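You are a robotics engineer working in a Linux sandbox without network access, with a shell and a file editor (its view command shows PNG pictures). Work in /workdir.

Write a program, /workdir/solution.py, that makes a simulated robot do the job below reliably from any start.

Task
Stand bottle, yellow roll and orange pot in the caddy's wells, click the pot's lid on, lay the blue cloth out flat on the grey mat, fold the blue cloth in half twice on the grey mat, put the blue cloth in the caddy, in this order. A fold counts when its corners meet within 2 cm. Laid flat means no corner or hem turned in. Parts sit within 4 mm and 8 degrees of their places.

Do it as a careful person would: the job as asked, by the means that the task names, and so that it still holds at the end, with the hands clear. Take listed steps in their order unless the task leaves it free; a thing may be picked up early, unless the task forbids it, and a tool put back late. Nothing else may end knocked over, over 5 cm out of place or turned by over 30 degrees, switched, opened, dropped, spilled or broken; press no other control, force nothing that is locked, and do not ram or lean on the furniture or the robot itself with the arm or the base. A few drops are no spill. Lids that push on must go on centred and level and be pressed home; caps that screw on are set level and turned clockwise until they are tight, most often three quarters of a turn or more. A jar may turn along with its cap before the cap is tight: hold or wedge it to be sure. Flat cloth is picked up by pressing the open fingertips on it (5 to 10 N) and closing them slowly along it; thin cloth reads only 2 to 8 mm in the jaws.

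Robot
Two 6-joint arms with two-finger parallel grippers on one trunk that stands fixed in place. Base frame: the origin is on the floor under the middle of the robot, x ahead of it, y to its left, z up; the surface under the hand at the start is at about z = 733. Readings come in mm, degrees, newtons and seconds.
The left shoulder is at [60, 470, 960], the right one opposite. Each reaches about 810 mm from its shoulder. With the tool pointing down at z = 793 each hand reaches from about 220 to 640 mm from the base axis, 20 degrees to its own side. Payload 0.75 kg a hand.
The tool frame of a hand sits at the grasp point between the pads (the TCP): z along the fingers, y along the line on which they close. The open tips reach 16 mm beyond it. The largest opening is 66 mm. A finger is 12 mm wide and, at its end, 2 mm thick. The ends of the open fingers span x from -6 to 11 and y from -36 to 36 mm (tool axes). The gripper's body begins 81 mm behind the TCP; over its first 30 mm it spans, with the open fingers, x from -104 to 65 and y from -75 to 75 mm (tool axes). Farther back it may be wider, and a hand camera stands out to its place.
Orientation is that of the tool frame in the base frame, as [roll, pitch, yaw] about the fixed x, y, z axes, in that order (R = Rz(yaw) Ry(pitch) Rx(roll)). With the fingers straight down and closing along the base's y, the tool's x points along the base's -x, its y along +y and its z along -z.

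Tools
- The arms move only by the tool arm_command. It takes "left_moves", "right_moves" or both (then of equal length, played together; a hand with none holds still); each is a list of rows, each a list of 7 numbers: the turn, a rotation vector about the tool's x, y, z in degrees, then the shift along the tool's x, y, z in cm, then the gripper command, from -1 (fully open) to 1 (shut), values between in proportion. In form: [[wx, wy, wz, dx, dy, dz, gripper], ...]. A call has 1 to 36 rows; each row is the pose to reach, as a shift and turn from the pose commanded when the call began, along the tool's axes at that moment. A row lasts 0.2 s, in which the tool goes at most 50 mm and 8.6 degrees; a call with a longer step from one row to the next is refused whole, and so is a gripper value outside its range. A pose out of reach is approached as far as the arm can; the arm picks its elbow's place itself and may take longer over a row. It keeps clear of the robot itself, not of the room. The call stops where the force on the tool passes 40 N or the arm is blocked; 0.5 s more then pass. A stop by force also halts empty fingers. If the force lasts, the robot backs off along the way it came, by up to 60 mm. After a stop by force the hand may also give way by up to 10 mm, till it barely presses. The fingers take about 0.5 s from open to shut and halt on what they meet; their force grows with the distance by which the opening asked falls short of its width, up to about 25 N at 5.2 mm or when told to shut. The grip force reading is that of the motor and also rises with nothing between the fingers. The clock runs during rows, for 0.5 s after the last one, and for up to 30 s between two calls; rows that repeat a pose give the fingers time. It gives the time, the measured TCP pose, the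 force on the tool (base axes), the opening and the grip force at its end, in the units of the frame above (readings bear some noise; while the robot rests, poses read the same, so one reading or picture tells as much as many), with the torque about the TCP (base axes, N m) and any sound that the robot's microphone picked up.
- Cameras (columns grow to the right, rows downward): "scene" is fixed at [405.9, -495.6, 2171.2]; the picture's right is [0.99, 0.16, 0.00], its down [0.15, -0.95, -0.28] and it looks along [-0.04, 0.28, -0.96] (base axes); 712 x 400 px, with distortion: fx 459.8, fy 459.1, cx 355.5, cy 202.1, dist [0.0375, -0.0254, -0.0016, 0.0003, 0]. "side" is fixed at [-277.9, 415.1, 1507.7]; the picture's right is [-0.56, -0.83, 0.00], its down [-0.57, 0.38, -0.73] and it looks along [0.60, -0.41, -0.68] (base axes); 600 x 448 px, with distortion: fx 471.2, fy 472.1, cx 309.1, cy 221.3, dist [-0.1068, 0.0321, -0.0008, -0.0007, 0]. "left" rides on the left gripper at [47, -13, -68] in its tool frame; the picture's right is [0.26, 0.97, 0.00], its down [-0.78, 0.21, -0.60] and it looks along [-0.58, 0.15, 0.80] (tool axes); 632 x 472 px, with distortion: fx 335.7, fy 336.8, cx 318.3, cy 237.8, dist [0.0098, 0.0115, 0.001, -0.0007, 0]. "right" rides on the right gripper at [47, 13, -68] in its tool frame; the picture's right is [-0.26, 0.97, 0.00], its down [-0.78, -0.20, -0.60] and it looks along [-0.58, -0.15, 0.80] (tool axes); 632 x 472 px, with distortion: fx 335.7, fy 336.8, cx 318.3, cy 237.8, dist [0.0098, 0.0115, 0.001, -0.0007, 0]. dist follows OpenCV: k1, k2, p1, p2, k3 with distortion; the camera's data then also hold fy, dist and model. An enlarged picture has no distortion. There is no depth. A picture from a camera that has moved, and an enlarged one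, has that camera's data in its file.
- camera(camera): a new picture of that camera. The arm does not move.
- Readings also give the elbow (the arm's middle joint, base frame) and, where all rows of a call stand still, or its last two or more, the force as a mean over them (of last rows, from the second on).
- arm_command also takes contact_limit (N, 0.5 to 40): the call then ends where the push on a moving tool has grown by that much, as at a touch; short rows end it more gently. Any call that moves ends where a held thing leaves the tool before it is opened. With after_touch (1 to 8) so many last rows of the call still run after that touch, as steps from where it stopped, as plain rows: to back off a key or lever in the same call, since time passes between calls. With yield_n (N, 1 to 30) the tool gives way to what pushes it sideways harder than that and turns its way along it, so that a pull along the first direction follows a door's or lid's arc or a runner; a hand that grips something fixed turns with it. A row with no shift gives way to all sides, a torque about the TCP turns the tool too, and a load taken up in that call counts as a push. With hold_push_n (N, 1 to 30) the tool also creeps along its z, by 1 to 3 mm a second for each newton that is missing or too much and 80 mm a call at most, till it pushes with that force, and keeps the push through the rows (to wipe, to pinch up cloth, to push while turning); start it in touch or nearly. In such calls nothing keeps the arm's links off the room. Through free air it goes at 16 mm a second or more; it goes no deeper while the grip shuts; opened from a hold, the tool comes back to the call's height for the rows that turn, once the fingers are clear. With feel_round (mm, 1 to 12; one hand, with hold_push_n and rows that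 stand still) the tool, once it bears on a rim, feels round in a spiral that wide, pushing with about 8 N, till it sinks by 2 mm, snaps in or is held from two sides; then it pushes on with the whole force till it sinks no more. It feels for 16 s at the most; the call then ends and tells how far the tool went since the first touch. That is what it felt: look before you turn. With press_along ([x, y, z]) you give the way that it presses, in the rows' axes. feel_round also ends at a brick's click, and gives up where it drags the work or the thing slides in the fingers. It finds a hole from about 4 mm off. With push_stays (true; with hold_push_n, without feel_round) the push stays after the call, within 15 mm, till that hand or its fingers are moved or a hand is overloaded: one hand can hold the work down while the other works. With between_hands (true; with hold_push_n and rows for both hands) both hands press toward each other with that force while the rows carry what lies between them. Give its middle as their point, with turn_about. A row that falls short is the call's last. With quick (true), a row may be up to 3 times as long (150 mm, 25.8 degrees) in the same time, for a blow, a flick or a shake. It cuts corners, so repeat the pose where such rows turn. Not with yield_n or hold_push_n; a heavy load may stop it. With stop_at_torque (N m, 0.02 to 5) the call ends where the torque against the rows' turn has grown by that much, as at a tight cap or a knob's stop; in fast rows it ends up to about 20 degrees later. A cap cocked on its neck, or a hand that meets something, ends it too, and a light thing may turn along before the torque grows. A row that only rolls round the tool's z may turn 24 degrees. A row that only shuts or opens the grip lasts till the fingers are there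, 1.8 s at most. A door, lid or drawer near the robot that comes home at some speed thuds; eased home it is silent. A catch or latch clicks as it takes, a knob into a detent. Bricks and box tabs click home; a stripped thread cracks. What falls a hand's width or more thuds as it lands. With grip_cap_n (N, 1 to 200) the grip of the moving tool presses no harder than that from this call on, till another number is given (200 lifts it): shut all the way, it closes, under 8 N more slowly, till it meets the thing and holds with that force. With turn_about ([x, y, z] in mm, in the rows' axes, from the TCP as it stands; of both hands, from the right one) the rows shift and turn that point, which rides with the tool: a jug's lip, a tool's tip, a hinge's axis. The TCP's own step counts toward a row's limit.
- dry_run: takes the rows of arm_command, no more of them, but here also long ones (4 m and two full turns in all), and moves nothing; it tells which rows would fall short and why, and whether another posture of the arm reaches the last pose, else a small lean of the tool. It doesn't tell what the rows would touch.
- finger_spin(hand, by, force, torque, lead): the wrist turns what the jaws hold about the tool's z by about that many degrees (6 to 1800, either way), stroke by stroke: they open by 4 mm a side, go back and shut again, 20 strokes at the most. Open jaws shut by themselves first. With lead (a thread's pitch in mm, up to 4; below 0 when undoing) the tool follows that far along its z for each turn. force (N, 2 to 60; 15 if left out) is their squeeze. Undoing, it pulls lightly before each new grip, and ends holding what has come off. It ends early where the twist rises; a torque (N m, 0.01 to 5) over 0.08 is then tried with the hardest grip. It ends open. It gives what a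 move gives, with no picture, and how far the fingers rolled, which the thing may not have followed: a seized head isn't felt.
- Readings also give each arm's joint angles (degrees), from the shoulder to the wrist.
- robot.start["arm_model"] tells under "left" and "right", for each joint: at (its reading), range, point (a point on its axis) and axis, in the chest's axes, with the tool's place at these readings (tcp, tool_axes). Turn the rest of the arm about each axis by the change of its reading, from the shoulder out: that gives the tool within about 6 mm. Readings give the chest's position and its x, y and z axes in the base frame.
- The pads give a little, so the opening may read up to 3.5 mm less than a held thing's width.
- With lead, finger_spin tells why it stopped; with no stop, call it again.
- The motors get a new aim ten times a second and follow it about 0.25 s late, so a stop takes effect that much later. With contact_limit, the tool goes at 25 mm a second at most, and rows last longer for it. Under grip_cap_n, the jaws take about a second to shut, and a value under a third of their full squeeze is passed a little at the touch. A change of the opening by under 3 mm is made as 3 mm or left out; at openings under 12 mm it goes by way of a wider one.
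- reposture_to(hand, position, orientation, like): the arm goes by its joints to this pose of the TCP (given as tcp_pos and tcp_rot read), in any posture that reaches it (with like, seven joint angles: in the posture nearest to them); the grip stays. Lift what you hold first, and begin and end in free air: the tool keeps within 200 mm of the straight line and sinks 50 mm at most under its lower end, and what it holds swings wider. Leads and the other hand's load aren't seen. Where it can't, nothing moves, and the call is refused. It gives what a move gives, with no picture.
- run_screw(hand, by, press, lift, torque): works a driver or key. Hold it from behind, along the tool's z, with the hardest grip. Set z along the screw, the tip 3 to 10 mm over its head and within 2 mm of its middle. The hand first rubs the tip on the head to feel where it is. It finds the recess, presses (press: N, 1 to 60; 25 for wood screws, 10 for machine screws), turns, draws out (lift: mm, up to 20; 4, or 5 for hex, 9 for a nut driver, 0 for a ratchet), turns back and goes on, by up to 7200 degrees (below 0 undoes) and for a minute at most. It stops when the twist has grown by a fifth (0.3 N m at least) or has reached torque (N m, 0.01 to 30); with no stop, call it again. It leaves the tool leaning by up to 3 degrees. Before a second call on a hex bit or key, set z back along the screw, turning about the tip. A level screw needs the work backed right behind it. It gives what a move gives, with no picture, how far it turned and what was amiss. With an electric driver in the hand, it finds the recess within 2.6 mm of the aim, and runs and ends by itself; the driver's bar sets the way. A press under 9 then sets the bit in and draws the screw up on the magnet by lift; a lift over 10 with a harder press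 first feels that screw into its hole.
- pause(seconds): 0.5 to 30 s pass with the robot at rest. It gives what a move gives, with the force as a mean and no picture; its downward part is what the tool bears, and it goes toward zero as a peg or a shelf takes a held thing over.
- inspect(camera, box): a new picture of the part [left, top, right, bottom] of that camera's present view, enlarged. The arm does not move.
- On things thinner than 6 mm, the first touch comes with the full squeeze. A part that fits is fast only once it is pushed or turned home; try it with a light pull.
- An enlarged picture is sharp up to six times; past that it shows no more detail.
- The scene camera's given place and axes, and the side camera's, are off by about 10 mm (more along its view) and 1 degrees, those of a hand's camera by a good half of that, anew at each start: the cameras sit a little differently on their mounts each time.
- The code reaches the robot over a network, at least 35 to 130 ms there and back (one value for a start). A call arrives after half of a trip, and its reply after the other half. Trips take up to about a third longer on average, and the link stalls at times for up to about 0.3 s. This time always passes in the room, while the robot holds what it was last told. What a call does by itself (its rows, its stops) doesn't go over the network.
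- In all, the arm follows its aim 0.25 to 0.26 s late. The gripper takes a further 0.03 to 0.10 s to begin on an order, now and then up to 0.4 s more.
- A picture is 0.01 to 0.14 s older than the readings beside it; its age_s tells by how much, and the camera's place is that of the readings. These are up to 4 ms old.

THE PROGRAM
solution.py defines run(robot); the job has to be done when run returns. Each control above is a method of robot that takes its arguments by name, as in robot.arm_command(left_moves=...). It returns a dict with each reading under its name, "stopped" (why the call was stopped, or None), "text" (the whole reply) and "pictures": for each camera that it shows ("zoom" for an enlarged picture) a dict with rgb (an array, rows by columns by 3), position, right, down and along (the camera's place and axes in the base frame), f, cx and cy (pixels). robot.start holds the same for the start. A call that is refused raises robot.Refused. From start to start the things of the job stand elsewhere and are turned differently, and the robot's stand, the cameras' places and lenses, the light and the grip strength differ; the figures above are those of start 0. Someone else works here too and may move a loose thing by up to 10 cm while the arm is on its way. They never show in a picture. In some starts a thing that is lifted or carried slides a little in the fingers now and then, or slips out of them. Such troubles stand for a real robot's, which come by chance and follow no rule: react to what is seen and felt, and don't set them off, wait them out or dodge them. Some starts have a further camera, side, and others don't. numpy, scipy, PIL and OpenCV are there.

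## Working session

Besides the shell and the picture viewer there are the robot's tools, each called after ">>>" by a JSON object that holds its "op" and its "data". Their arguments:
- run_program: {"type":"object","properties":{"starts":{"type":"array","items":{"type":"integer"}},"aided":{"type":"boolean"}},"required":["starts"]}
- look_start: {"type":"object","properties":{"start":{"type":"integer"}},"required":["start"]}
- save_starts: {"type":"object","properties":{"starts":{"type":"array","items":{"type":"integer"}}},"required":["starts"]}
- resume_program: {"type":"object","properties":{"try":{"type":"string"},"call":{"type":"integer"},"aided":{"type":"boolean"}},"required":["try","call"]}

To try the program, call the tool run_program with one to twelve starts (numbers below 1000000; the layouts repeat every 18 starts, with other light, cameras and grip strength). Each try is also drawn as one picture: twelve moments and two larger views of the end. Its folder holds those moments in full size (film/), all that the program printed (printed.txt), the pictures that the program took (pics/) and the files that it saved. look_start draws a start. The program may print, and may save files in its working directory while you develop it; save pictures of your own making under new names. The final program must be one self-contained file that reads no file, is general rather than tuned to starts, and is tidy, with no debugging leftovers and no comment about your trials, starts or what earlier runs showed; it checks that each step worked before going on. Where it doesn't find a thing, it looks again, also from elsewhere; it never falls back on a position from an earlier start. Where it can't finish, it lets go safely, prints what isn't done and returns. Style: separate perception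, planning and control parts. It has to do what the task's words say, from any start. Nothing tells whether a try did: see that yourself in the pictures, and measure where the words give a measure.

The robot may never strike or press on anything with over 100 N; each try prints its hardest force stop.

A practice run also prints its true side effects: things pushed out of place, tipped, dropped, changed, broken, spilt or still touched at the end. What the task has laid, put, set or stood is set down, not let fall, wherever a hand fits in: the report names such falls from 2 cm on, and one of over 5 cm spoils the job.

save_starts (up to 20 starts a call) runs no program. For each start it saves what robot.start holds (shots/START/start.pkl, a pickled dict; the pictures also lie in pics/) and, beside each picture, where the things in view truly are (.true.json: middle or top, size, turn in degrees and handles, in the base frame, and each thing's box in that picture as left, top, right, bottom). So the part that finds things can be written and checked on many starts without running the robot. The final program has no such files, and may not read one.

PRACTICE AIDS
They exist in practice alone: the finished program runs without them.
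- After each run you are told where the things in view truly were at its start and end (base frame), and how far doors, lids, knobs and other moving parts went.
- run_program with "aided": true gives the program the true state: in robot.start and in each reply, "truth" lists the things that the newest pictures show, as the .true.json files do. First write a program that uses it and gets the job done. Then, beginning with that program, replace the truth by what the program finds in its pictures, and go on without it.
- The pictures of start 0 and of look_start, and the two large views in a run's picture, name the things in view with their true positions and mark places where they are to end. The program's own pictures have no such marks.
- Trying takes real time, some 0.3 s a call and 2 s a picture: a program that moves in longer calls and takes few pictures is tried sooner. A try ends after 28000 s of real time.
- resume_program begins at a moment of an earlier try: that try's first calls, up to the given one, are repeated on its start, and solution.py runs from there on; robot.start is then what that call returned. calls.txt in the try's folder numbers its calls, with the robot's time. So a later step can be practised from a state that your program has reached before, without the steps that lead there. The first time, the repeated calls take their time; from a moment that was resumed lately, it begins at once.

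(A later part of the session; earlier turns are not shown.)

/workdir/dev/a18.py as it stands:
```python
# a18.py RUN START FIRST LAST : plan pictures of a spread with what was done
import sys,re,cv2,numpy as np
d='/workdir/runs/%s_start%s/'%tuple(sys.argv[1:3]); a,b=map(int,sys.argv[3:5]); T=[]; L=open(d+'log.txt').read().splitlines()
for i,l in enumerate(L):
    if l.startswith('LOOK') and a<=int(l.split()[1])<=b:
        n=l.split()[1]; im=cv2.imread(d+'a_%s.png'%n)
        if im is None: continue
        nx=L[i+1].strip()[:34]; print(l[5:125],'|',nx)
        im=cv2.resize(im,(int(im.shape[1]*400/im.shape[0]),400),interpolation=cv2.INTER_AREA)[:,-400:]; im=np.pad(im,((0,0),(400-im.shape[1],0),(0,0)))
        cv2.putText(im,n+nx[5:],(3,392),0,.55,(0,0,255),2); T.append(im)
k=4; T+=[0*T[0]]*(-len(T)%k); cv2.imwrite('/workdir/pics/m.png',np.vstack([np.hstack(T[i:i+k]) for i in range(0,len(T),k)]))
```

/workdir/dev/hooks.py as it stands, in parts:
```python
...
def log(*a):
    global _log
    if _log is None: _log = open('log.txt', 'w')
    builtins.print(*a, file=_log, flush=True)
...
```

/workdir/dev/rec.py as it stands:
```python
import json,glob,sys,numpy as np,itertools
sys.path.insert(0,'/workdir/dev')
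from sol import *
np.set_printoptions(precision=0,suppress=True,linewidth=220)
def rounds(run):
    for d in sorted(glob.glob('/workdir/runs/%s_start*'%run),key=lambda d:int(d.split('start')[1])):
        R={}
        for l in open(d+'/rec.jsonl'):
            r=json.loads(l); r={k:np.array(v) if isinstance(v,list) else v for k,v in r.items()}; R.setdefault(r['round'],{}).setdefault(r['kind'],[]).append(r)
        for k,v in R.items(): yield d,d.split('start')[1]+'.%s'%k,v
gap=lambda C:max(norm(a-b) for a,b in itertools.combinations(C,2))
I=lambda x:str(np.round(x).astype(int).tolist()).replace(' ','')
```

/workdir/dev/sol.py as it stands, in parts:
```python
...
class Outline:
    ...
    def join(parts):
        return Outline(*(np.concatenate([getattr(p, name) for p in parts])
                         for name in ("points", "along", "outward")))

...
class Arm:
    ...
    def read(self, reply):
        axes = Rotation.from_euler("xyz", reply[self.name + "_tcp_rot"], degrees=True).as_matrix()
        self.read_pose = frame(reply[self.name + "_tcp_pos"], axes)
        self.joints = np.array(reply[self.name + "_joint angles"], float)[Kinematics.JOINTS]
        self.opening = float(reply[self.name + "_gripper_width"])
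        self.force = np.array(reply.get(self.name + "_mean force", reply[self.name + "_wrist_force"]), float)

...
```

```bash
cd /workdir/dev && cat > a23.py <<'E'
from rec import *
import re
for run in sys.argv[2:]:
  for d,n,R in rounds(run):
    k=int(sys.argv[1]); H=[r for r in R.get('held',[]) if r['layers']==k]
    if H:
        h=H[-1]; dr=[r for r in R['drawn'] if r['layers']==k][-1]
        L=open(d+'/log.txt').read().splitlines(); fo=[np.array(eval(l.split(None,2)[2].split(']]')[0]+']]')) for l in L if '._follow' in l and dr['n']<int(l.split()[1])<=h['n']]
        ps=[p for p in R['pinch'] if p['n']<dr['n']][-1]['ps']; lifted=dr['C'][np.argsort(-dr['C'][:,2])[:2]]; lifted=lifted[np.argsort(-lifted[:,1])]
        print('%-6s lean %-8s z %-9s tip-z %-7s flap %-24s'%(n,I([p['lean'] for p in ps]),I(dr['tips'][:,2]-873),I(h['tips'][:,2]-733),I(lifted-dr['tips']) if k==1 else ''),' '.join('%s%s'%(I(a[:,0]),I(b[:,0])) for a,b in zip(fo[::2],fo[1::2])))
E
python3 a23.py 1 126
```

```text
109.0  lean [0,4]    z [0,1]     tip-z [11,7]  flap [[2,12,0],[1,-10,1]]     [-12,13][0,24] [-8,10][0,17] [2,2][0,10] [5,-2][0,7]
110.0  lean [0,4]    z [-1,2]    tip-z [9,8]   flap [[2,12,-2],[2,-3,18]]    [-8,6][-8,5]
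110.1  lean [0,4]    z [0,4]     tip-z [9,6]   flap [[1,8,-8],[2,-8,-3]]     [6,-14][13,0] [4,9][12,0] [2,6][10,0] [2,8][12,14]
110.2  lean [0,4]    z [1,4]     tip-z [8,5]   flap [[2,10,2],[2,-8,-4]]     [-8,15][-2,0] [-2,12][0,10] [0,2][0,0]
112.1  lean [0,8]    z [0,2]     tip-z [9,7]   flap [[2,2,20],[1,-16,9]]     [-1,-2][-3,0]
112.2  lean [0,8]    z [2,1]     tip-z [8,8]   flap [[2,17,12],[1,-8,20]]    [-12,12][-12,14]
112.3  lean [0,4]    z [1,1]     tip-z [8,8]   flap [[1,4,1],[1,-13,9]]      [0,-2][0,0]
114.0  lean [0,8]    z [1,0]     tip-z [8,10]  flap [[2,14,11],[-1,-12,8]]   [-6,16][-1,12] [0,8][0,13] [6,4][1,10] [10,3][0,0]
114.1  lean [0,4]    z [0,1]     tip-z [6,9]   flap [[1,10,10],[2,-7,-2]]    [-10,16][-12,25] [-5,12][-8,20] [12,-2][8,10] [11,-4][5,12]
115.0  lean [0,4]    z [1,0]     tip-z [9,11]  flap [[2,8,0],[1,-7,-1]]      [-6,12][2,24] [-1,10][-8,24] [6,-3][1,9] [9,-14][4,3]
115.1  lean [0,4]    z [2,1]     tip-z [11,9]  flap [[2,12,10],[2,-12,13]]   [-4,10][10,12] [1,3][9,11] [2,2][8,9] [0,1][8,0]
115.2  lean [0,0]    z [0,1]     tip-z [8,8]   flap [[2,16,14],[1,-6,7]]     [-1,1][1,0]
116.0  lean [0,4]    z [1,2]     tip-z [8,7]   flap [[3,15,0],[2,-8,18]]     [-11,10][-1,10] [-2,3][7,4] [1,1][8,-1]
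116.1  lean [0,4]    z [2,2]     tip-z [6,7]   flap [[2,8,-1],[-3,-12,-3]]   [-2,-2][2,0]
116.2  lean [0,4]    z [2,5]     tip-z [7,5]   flap [[2,13,8],[2,-4,-3]]     [-15,6][10,12] [-2,10][10,13] [0,8][10,12] [3,7][6,0]
118.1  lean [0,0]    z [2,2]     tip-z [8,9]   flap [[1,12,6],[1,-9,8]]      [-4,2][0,0] [0,6][0,0]
120.0  lean [0,4]    z [1,2]     tip-z [8,8]   flap [[1,3,0],[2,-17,11]]     [1,0][-4,-8]
120.1  lean [0,4]    z [0,1]     tip-z [8,9]   flap [[2,9,10],[1,-16,0]]     [0,0][-1,0]
121.0  lean [0,4]    z [2,1]     tip-z [10,8]  flap [[3,15,-1],[2,-6,7]]     [-6,10][-2,0]
121.1  lean [0,4]    z [0,2]     tip-z [8,6]   flap [[3,20,-2],[1,-17,12]]   [0,2][4,8] [-2,0][4,8] [-2,0][4,8] [-1,0][3,0]
123.0  lean [0,4]    z [2,3]     tip-z [10,7]  flap [[2,15,7],[-1,-13,-4]]   [-2,2][2,-32]
123.1  lean [0,8]    z [1,1]     tip-z [10,9]  flap [[2,11,10],[2,-9,-2]]    [-4,11][-1,12] [-1,3][0,9] [0,0][0,8]
124.0  lean [0,4]    z [0,3]     tip-z [11,6]  flap [[2,19,-1],[2,-7,5]]     [-6,5][-2,9]
125.0  lean [0,4]    z [1,3]     tip-z [9,7]   flap [[2,3,19],[1,-15,10]]    [-2,-2][0,0]
125.1  lean [0,4]    z [2,2]     tip-z [9,6]   flap [[1,14,2],[1,-8,3]]      [-16,17][0,20] [-13,13][0,16] [-4,10][0,13] [5,10][-14,13]
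```

```bash
cd /workdir && python3 dev/a18.py 126 124 700 830; grep -n "" runs/126_start124/log.txt | sed -n '/saved heap1/,$p' | head -24 | cut -c1-200
```

```text
720 0.27 spread 0.26 diam 206 len [141. 146. 157. 149.] skew 4 blunt [0.7 5.  2.1 2.1] wav 4.2 c [-56.  24.] gaps [ 7. 1 | RESULT fold2 22/51 judged False
723 0.27 spread 0.26 diam 206 | .plan tip 1 [0. 1.] stalled 0
737 0.19 spread 0.18 diam 166 | .plan tip 1 [0. 1.] stalled 0
752 0.57 spread 0.56 diam 319 | .plan tip 1 [0. 1.] stalled 0
766 0.57 spread 0.57 diam 318 | .plan tip 1 [0. 1.] stalled 0
782 0.56 spread 0.56 diam 313 | .plan tip 1 [0. 1.] stalled 0
799 0.31  | LOOK 800 0.31
800 0.31  | LOOK 809 0.31
809 0.31  | LOOK 809 0.31
809 0.31  | LOOK 809 0.31
809 0.31  | Stopped: the cloth was not found
811 0.31  | LOOK 812 0.31
812 0.31  | LOOK 821 0.31
821 0.31  | LOOK 821 0.31
821 0.31  | LOOK 821 0.31
821 0.31  | Stopped: the cloth was not found
823 0.31  | LOOK 824 0.31
824 0.31  | LOOK 833 0.31
55:saved heap1 at call 720 real 1412
56:LOOK 723 0.27 spread 0.26 diam 206
57:     .plan tip 1 [0. 1.] stalled 0
58:     .pinch l y-55 l12 -> 2.7
59:LOOK 737 0.19 spread 0.18 diam 166
60:     .plan tip 1 [0. 1.] stalled 0
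61:     .pinch l y-116 l0 -> 1.5
62:LOOK 752 0.57 spread 0.56 diam 319
63:     .plan tip 1 [0. 1.] stalled 0
64:     .pinch l y-37 l0 -> 40.3
65:LOOK 766 0.57 spread 0.57 diam 318
66:     .plan tip 1 [0. 1.] stalled 0
67:     .pinch l y-40 l0 -> 40.3
68:LOOK 782 0.56 spread 0.56 diam 313
69:     .plan tip 1 [0. 1.] stalled 0
70:     .pinch l y-149 l0 -> 1.5
71:LOOK 799 0.31 
72:LOOK 800 0.31 
73:LOOK 809 0.31 
74:LOOK 809 0.31 
75:LOOK 809 0.31 
76:Stopped: the cloth was not found
77:saved heap2 at call 809 real 1809
78:LOOK 811 0.31 
```

View /workdir/pics/m.png

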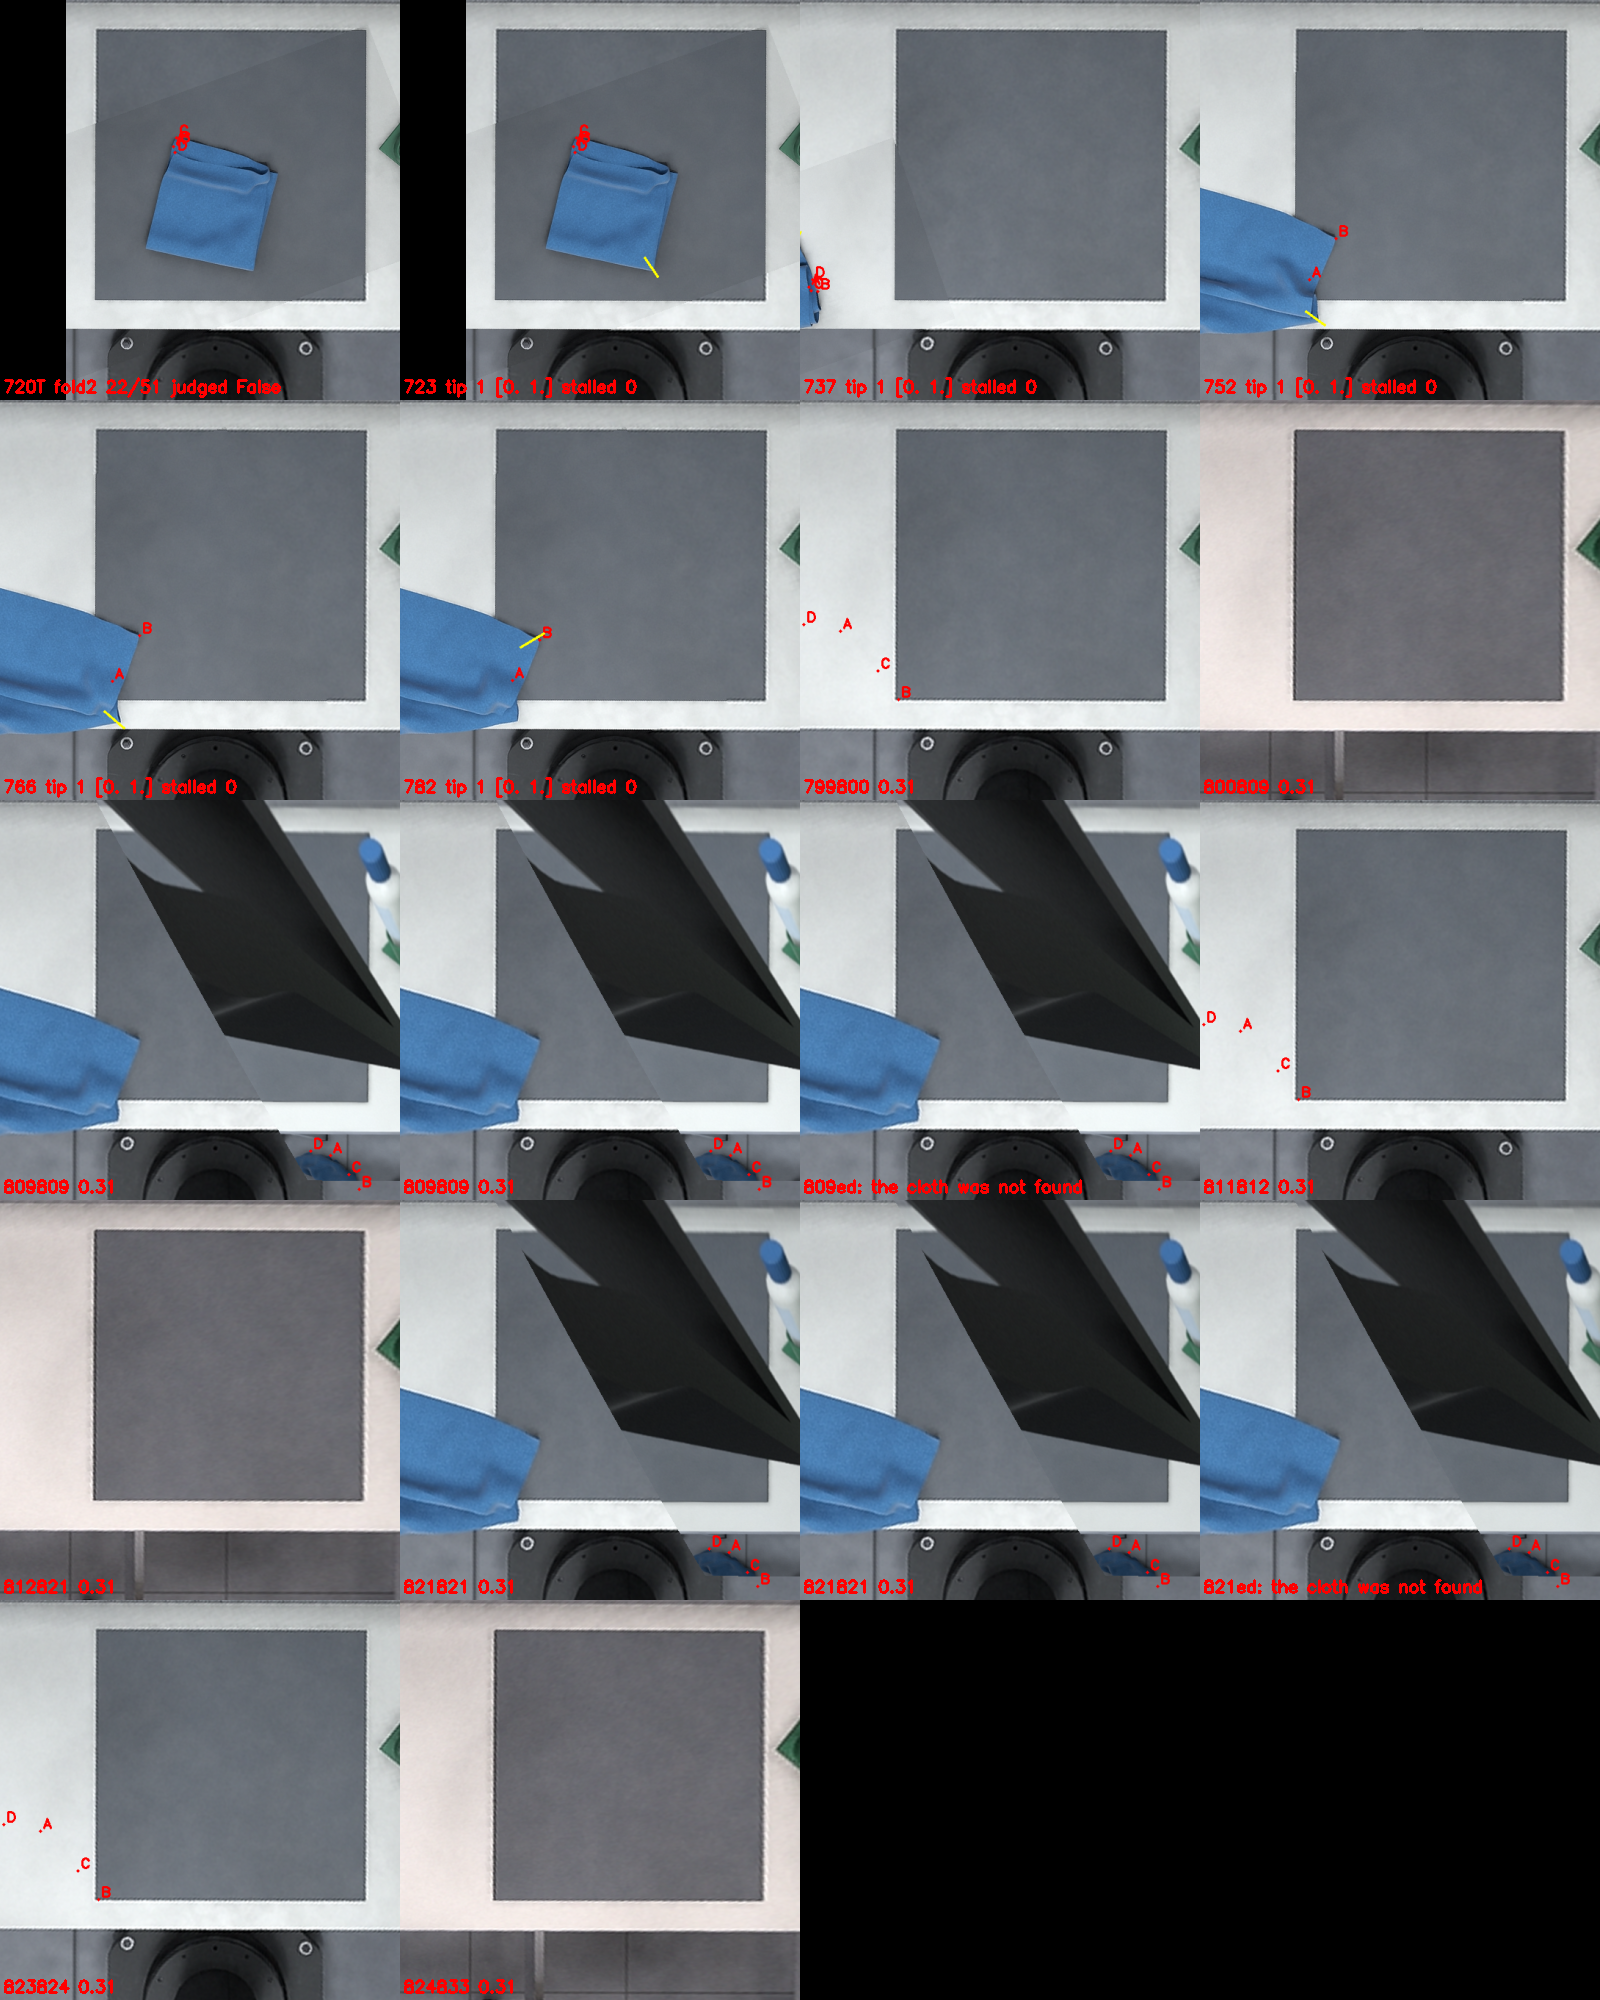

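```bash
cd /workdir && wc -l src/* && ls runs 2>/dev/null | tail -3; ls | head -50
```

```text
    40 src/00_head.py
   213 src/10_geometry.py
   176 src/20_views.py
    49 src/22_colour.py
   170 src/25_calibration.py
   236 src/27_parts.py
   217 src/30_cloth_sight.py
   193 src/40_planning.py
   663 src/45_cloth_planning.py
   224 src/50_control.py
    65 src/60_setup.py
   343 src/70_parts.py
   291 src/80_cloth.py
    43 src/90_job.py
  2923 total
126_start123
126_start124
126_start125
build.py
cl.sh
dev
last.sh
m2.sh
montage.py
pics
runs
seq.sh
shots
solution.py
sp.sh
src
src_bak1
src_bak10
src_bak11
src_bak12
src_bak2
src_bak3
src_bak4
src_bak5
src_bak6
src_bak7
src_bak8
src_bak9
start0
```

```bash
cd /workdir && cat src/80_cloth.py
```

```text
# =============================================================================
# Control: holding the cloth
# =============================================================================

class ClothHands:
    """Pinching, carrying, stretching and letting go of the cloth."""

    PRESS = 6.5
    TWO_LAYERS, FOUR_LAYERS = 2.05, 2.2

    def __init__(self, rig, table):
        self.rig, self.table, self.torn_away = rig, table, 0

    @staticmethod
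    def holds(arm):
        return arm.aim_opening < 1 and arm.opening > 0.6

    def _close(self, pinches, height):
        rig = self.rig
        rig.travel({p.arm: p.pose(CLOTH_Z + 40) for p in pinches}, height=height, opening=pinches[0].jaws.opening)
        rig.play({p.arm: [(p.arm.aim, p.jaws.opening)] for p in pinches})
        rig.touch_down({p.arm: p.pose() for p in pinches}, self.PRESS)
        for _ in range(4):
            rows = max(4, round(pinches[0].arm.opening / 3.5))
            tracks = {p.arm: [(p.closing_pose(width), width) for width in np.linspace(p.arm.opening, 0, rows + 1)[1:]]
                      for p in pinches}
            if rig.play(tracks, hold_push_n=self.PRESS):
                break

    def _lift_all_layers(self, pinch):
        """Lift the pinch, making it anew while it leaves a layer lying; whether it came to hold them all.

        A layer that was put back may lie short and only ride on the other, so then the jaws must read as two.
        """
        for thickness in (None, 5.5, 2.3, 7.0):
            if thickness:
                self.put_back([pinch])
                pinch.jaws.thickness = thickness
                self._close([pinch], 0)
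            self.rig.lift_off({pinch.arm: pinch.lifted_pose()})
            thick = pinch.arm.opening > self.TWO_LAYERS if thickness else self.holds(pinch.arm)
            if thick and cloth_share(self.rig.hand_view(pinch.arm), pinch.jaws.swept()) < 0.3:
                return True
        return False

    def pinch(self, pinches, layered=None):
        """Take hold with each hand, the layered pinch leaving no layer behind; where that fails, all let go."""
        self._close(pinches, 880)
        whole = not layered or self._lift_all_layers(layered)
        if pinches != [layered]:
            self.rig.lift_off({p.arm: p.lifted_pose() for p in pinches if p is not layered})
        held = whole and all(self.holds(p.arm) for p in pinches)
        if not held:
            self.put_back(pinches)
        return held

    def put_back(self, pinches):
        self.rig.move({p.arm: shifted(p.pose(CLOTH_Z + 4, 0), at_height(p.jaws.held - p.jaws.anchor, 0)) for p in pinches},
                      speed=60, pressing=True)
        self.release([p.arm for p in pinches], -unit(sum(p.jaws.inward for p in pinches) + 1e-6))

    def carry(self, stops, speed=150.0, **options):
        """Go through stops that give a pose for each arm; whether the hands still hold the cloth."""
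        rig, arms = self.rig, list(stops[0])
        if not rig.move({arm: [stop[arm] for stop in stops] for arm in arms}, speed=speed, rest=1, **options):
            if rig.strained and arms[0] is rig.left:
                self._draw_off_mat(arms)
            rig.move(stops[-1], speed=speed, rest=1, **options)
        return all(map(self.holds, arms))

    def _draw_off_mat(self, arms):
        """Free a cloth that can't be lifted by sliding it off the mat's left side, and give up the step at hand."""
        rig, arm, mat = self.rig, self.rig.left, self.table.mat
        lows = {hand: holding_pose(hand, at_height(hand.tips, CLOTH_Z + 9), *yaw_and_lean(hand.aim), self.table.obstacles())
                for hand in arms}
        rig.move(lows, speed=60, pressing=True)
        if rig.right in arms:
            self.release([rig.right], heading(0), 0.0)
            park(rig, [rig.right])
        beside = at_height(mat.point(340 - mat.centre[0], 440), CLOTH_Z + 9)
        rig.go(arm, tips_pose(beside, 0.0, np.zeros(2)), speed=60, pressing=True)
        self.release([arm], heading(90))
        self.torn_away = 0
        raise Mishap("the cloth has caught on the mat")

    def stretch(self, bar, middle, z, way, longest):
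        """Draw the hands apart till the cloth holds them back, and leave the bar just that long."""
        rig, step, reached = self.rig, 7.0, None
        while bar.length < longest and all(map(self.holds, bar.arms)):
            bar.length += step
            rig.move(bar.poses(middle, z, way), speed=60, rest=1, pressing=True)
            before, reached = reached, norm(rig.left.tips - rig.right.tips)
            if before is not None and reached - before < 0.45 * step:
                bar.length = reached - 1.0
                break

    def release(self, arms, along, sweep=SWEEP):
        """Open so that the held hem falls on along the way, then lift the fingers off."""
        steps = ((0.1, 0, 8), (0.25, 0, 16), (0.5, 0, 30), (0.5, 0, 30), (0.8, 3, 30), (1, 14, 30), (1, 45, 40))
        self.rig.play({arm: [(within_reach(arm, shifted(arm.aim, at_height(out * sweep * along, up))), width)
                             for out, up, width in steps] for arm in arms}, pressing=True)

    def lay(self, lay, obstacles):
        """Pinch the cloth, hang it up and lay it down; False if it couldn't be pinched."""
        if not self.pinch(lay.pinches):
            return False
        bar = Bar(lay.pinches, obstacles, None if len(lay.pinches) == 2 else lay.pinches[0].yaw + 150)
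        if self.torn_away >= 2 and bar.arms[0] is self.rig.left:
            self._draw_off_mat(bar.arms)
        self.carry(lay.lifting(bar), speed=200)
        self.torn_away = 0 if any(map(self.holds, bar.arms)) else self.torn_away + 1
        self.stretch(bar, lay.start, lay.top, lay.way, lay.longest)
        self.carry(lay.stops(bar), pressing=True)
        self.release(bar.arms, lay.along)
        return True

    def comb(self, stroke, height=880):
        rig, arm, widest = self.rig, stroke.arm, stroke.jaws.opening
        rig.travel({arm: stroke.pose(CLOTH_Z + 40, 0)}, height=height, opening=0)
        rig.touch_down({arm: stroke.pose(CLOTH_Z, 0)}, 5.0)
        rig.play({arm: [(stroke.pose(CLOTH_Z + 5, width), width) for width in np.linspace(0, widest, 13)[1:]]}, hold_push_n=5.0)
        rig.lift_off({arm: stroke.pose(CLOTH_Z + 40)})

    def tow(self, pinch, stops, may_go):
        """Take the folded cloth by all its layers, draw it along the stops and let go; False if it was put back."""
        rig, arm = self.rig, pinch.arm
        self._close([pinch], 880)
        rig.lift_off(stops[0])
        if arm.opening < self.FOUR_LAYERS or not may_go():
            self.put_back([pinch])
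            return False
        self.carry(stops[1:-4], speed=100)
        self.carry(stops[-4:], speed=70)
        rig.settle(stops[-1], 3.0, tries=2)
        self.release([arm], heading(yaw_and_lean(arm.aim)[0] - 90), 2.0)
        return True

    def slide(self, stops, opening, press):
        """Slide the cloth along under the fingertips, making up at the end for how far they trail."""
        rig, arms = self.rig, list(stops[0])
        rig.travel(raised(stops[0], 40 * UP), height=880, opening=opening)
        rig.touch_down(raised(stops[0], 2 * UP), press)
        rig.play({arm: [(shifted(stop[arm], 7 * UP), opening) for stop in stops[1:] + stops[-1:]] for arm in arms},
                 hold_push_n=press)
        lacks = {arm: at_height(apply(stops[-1][arm], TIPS) - arm.tips, 0) for arm in arms}
        rig.play({arm: [(shifted(arm.aim, share * lacks[arm]), opening) for share in (0.5, 1, 1)] for arm in arms},
                 hold_push_n=press)
        rig.lift_off({arm: shifted(stops[-1][arm], 55 * UP) for arm in arms})


# =============================================================================
# Control: spreading, folding and stowing the cloth
# =============================================================================

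class ClothWork:
    def __init__(self, rig, table):
        self.rig, self.table, self.mat, self.hands = rig, table, table.mat, ClothHands(rig, table)

    def look(self):
        """With the arms out of the way, find the cloth and the caddy."""
        rig, mat, table = self.rig, self.mat, self.table
        park(rig)
        table.cloth_posts = []
        table.follow_caddy()
        low = np.array([205, table.caddy.point(TRAY_CENTRE)[1] - 160])
        high = mat.centre + (MAT_SIDE / 2 + WALL_BEYOND_MAT, 480)
        for camera in rig.fixed_views:
            cloth = find_cloth(table.zone_view((low, high), camera), low, high)
            if cloth:
                return self._sight(cloth.outline.min(0) - 30, cloth.outline.max(0) + 30, camera) or cloth
        finds = [find_cloth(view, low, high) for view, _ in table.hand_sights()]
        require(any(finds), "the cloth was not found")
        return max(filter(None, finds), key=lambda cloth: cloth.spread)

    def _sight(self, low, high, camera="scene"):
        view = self.rig.close_up(box_points((low[0], high[0]), (low[1], high[1]), (CLOTH_Z, CLOTH_Z), 1000), camera)
        return find_cloth(view, low, high)

    def spread(self, turns=40):
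        planner = SpreadPlanner(self.rig.arms, self.mat)
        nearly = 0
        for _ in range(turns):
            cloth = self.look()
            obstacles, stroke = self.table.obstacles(), None
            if cloth.spread > 0.93:
                quad = Quad(cloth)
                if is_flat(quad, min(0.3 + 0.35 * nearly, 1.0)) and is_on_mat(cloth, self.mat):
                    return quad
                stroke = planner.plan_combing(quad, obstacles)
                nearly += not stroke
            if stroke:
                self.hands.comb(stroke)
            else:
                lay = planner.plan(cloth, obstacles)
                planner.note(lay, self.hands.lay(lay, obstacles))
        raise Mishap("the cloth would not lie flat")

    def _follow(self, fold, bar):
        """Let the fold's target follow the corners that the hands' cameras see; how far they have gone."""
        offsets = np.array([find_corner(self.rig.hand_view(arm), fold.target[end], heading(fold.way), fold.outward(end))
                            for end, arm in enumerate(bar.arms)])
        fold.follow(offsets)
        return np.nan_to_num(offsets)

    def _fold(self, fold):
        """Make the fold, lifting it off and laying it anew while it drags the lower layer along."""
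        hands = self.hands
        bar = Bar(fold.pinches, self.table.obstacles())
        hands.carry(fold.drawing_stops(bar), speed=90)
        around = np.concatenate([fold.target + 50 * fold.across, fold.target - 75 * fold.across])
        cloth = self._sight(around.min(0) - 35, around.max(0) + 35)
        if cloth:
            fold.aim_again(cloth)
        for again in range(4):
            if again:
                hands.carry(fold.arch_stops(bar)[-2::-1], speed=100, pressing=True)
            hands.carry(fold.arch_stops(bar)[:-1], speed=100, pressing=True)
            aside = self._follow(fold, bar)[0, 1]
            hands.carry(fold.arch_stops(bar)[-1:], speed=60, pressing=True)
            dragged = self._follow(fold, bar)[:, 0]
            if dragged.mean() < 4 and abs(aside) < 6:
                break
            fold.lifts += 0.6 * max(dragged.mean(), 0)
        hands.release(bar.arms, heading(fold.way))
        park(self.rig)
        for stroke in fold.plan_combing(bar.arms, bar.obstacles):
            hands.comb(stroke)
            park(self.rig)

    def fold(self, quad, layers):
        """Fold the near half on to the far one; the new outline, and where the lower half's left corner was last seen."""
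        for _ in range(4):
            fold = Fold(quad, layers, self.mat)
            require(fold.plan(self.rig.arms, self.table.obstacles()), "the cloth's corners lie out of reach")
            if self.hands.pinch(fold.pinches, fold.pinches[0] if layers == 2 else None):
                self._fold(fold)
                return Quad(self.look()), fold.target[0]
            quad = Quad(self.look())
            require(is_flat(quad, 1.0) if layers == 1 else is_halved(quad), "a pinch has rumpled the cloth")
        raise Mishap("the cloth's corners could not be pinched")

    def fold_twice(self, quad, widest):
        """Fold the flat cloth in half, turn it and fold it again; the outline of the folded cloth."""
        quad, _ = self.fold(quad, 1)
        require(is_halved(quad), "the first fold is uneven")
        turn = plan_turn(self.rig.arms, quad, self.mat, self.table.obstacles())
        require(turn, "the cloth can't be turned where it lies")
        self.hands.slide(turn.stops(), 0.0, 3.3)
        quad = Quad(self.look())
        require(is_halved(quad) and quad.lengths[0] > quad.lengths[1], "the cloth has not turned smoothly")
        quad, lowest = self.fold(quad, 2)
        require(is_quartered(quad, 45.0, widest, lowest), "the second fold is uneven")
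        return quad

    def stow(self, quad, widest):
        """Tow the folded cloth into the tray, shoving it to a better start if need be."""
        arm, way = self.rig.right, -135.0
        for tries in range(6):
            obstacles, caddy, middle = self.table.obstacles(), self.table.caddy, quad.corners.mean(0)
            corner = max(quad.corners, key=lambda corner: corner @ heading(way))
            way += wrap(bearing(corner - middle) - way)
            (cost, route), (least, better) = (plan_route(arm, caddy, obstacles, middle, way, free) for free in (False, True))
            tow = plan_tow(arm, quad.cloth, corner, route, obstacles)
            shove = plan_shove(arm, middle, way, better, obstacles)
            require(tow or shove, "the folded cloth lies out of reach")
            if shove and (not tow or cost > least + 8 + 12 * tries):
                self.hands.slide(shove, 58.0, 5.5)
                way += np.clip(better.figures[0, 2] - way, -40, 40) / 2
            elif self.hands.tow(*tow, lambda: tries > 2 or self.table.caddy_stayed()):
                return self._check_stowed(np.degrees(route.ways[-1, 0]) + 180, widest)
            quad = Quad(self.look())
            require(is_quartered(quad, way + 180, widest + 4), "the folds have shifted")
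        raise Mishap("the folded cloth could not be taken by all its layers")

    def _check_stowed(self, open_way, widest):
        quad = Quad(self.look())
        require(overhang(quad.cloth, self.table.caddy) < widest - 5, "the cloth hangs over the tray's rim")
        require(is_quartered(quad, open_way, widest + 0.5), "the folds have shifted")

    def pack(self):
        """Spread, fold and stow the cloth, beginning anew whenever a step comes out badly.

        The gap that may show between the corners is at first kept well under what is asked, as a margin for misreading it.
        """
        for widest in (17.5, 17.5, 17.5, 18, 18.5, 19, 20, 20, 20, 20, 20, 20):
            try:
                return self.stow(self.fold_twice(self.spread(), widest), widest)
            except Mishap as mishap:
                print(f"Spreading the cloth again: {mishap}")
        raise Failure("the cloth would not stay neatly folded")
```

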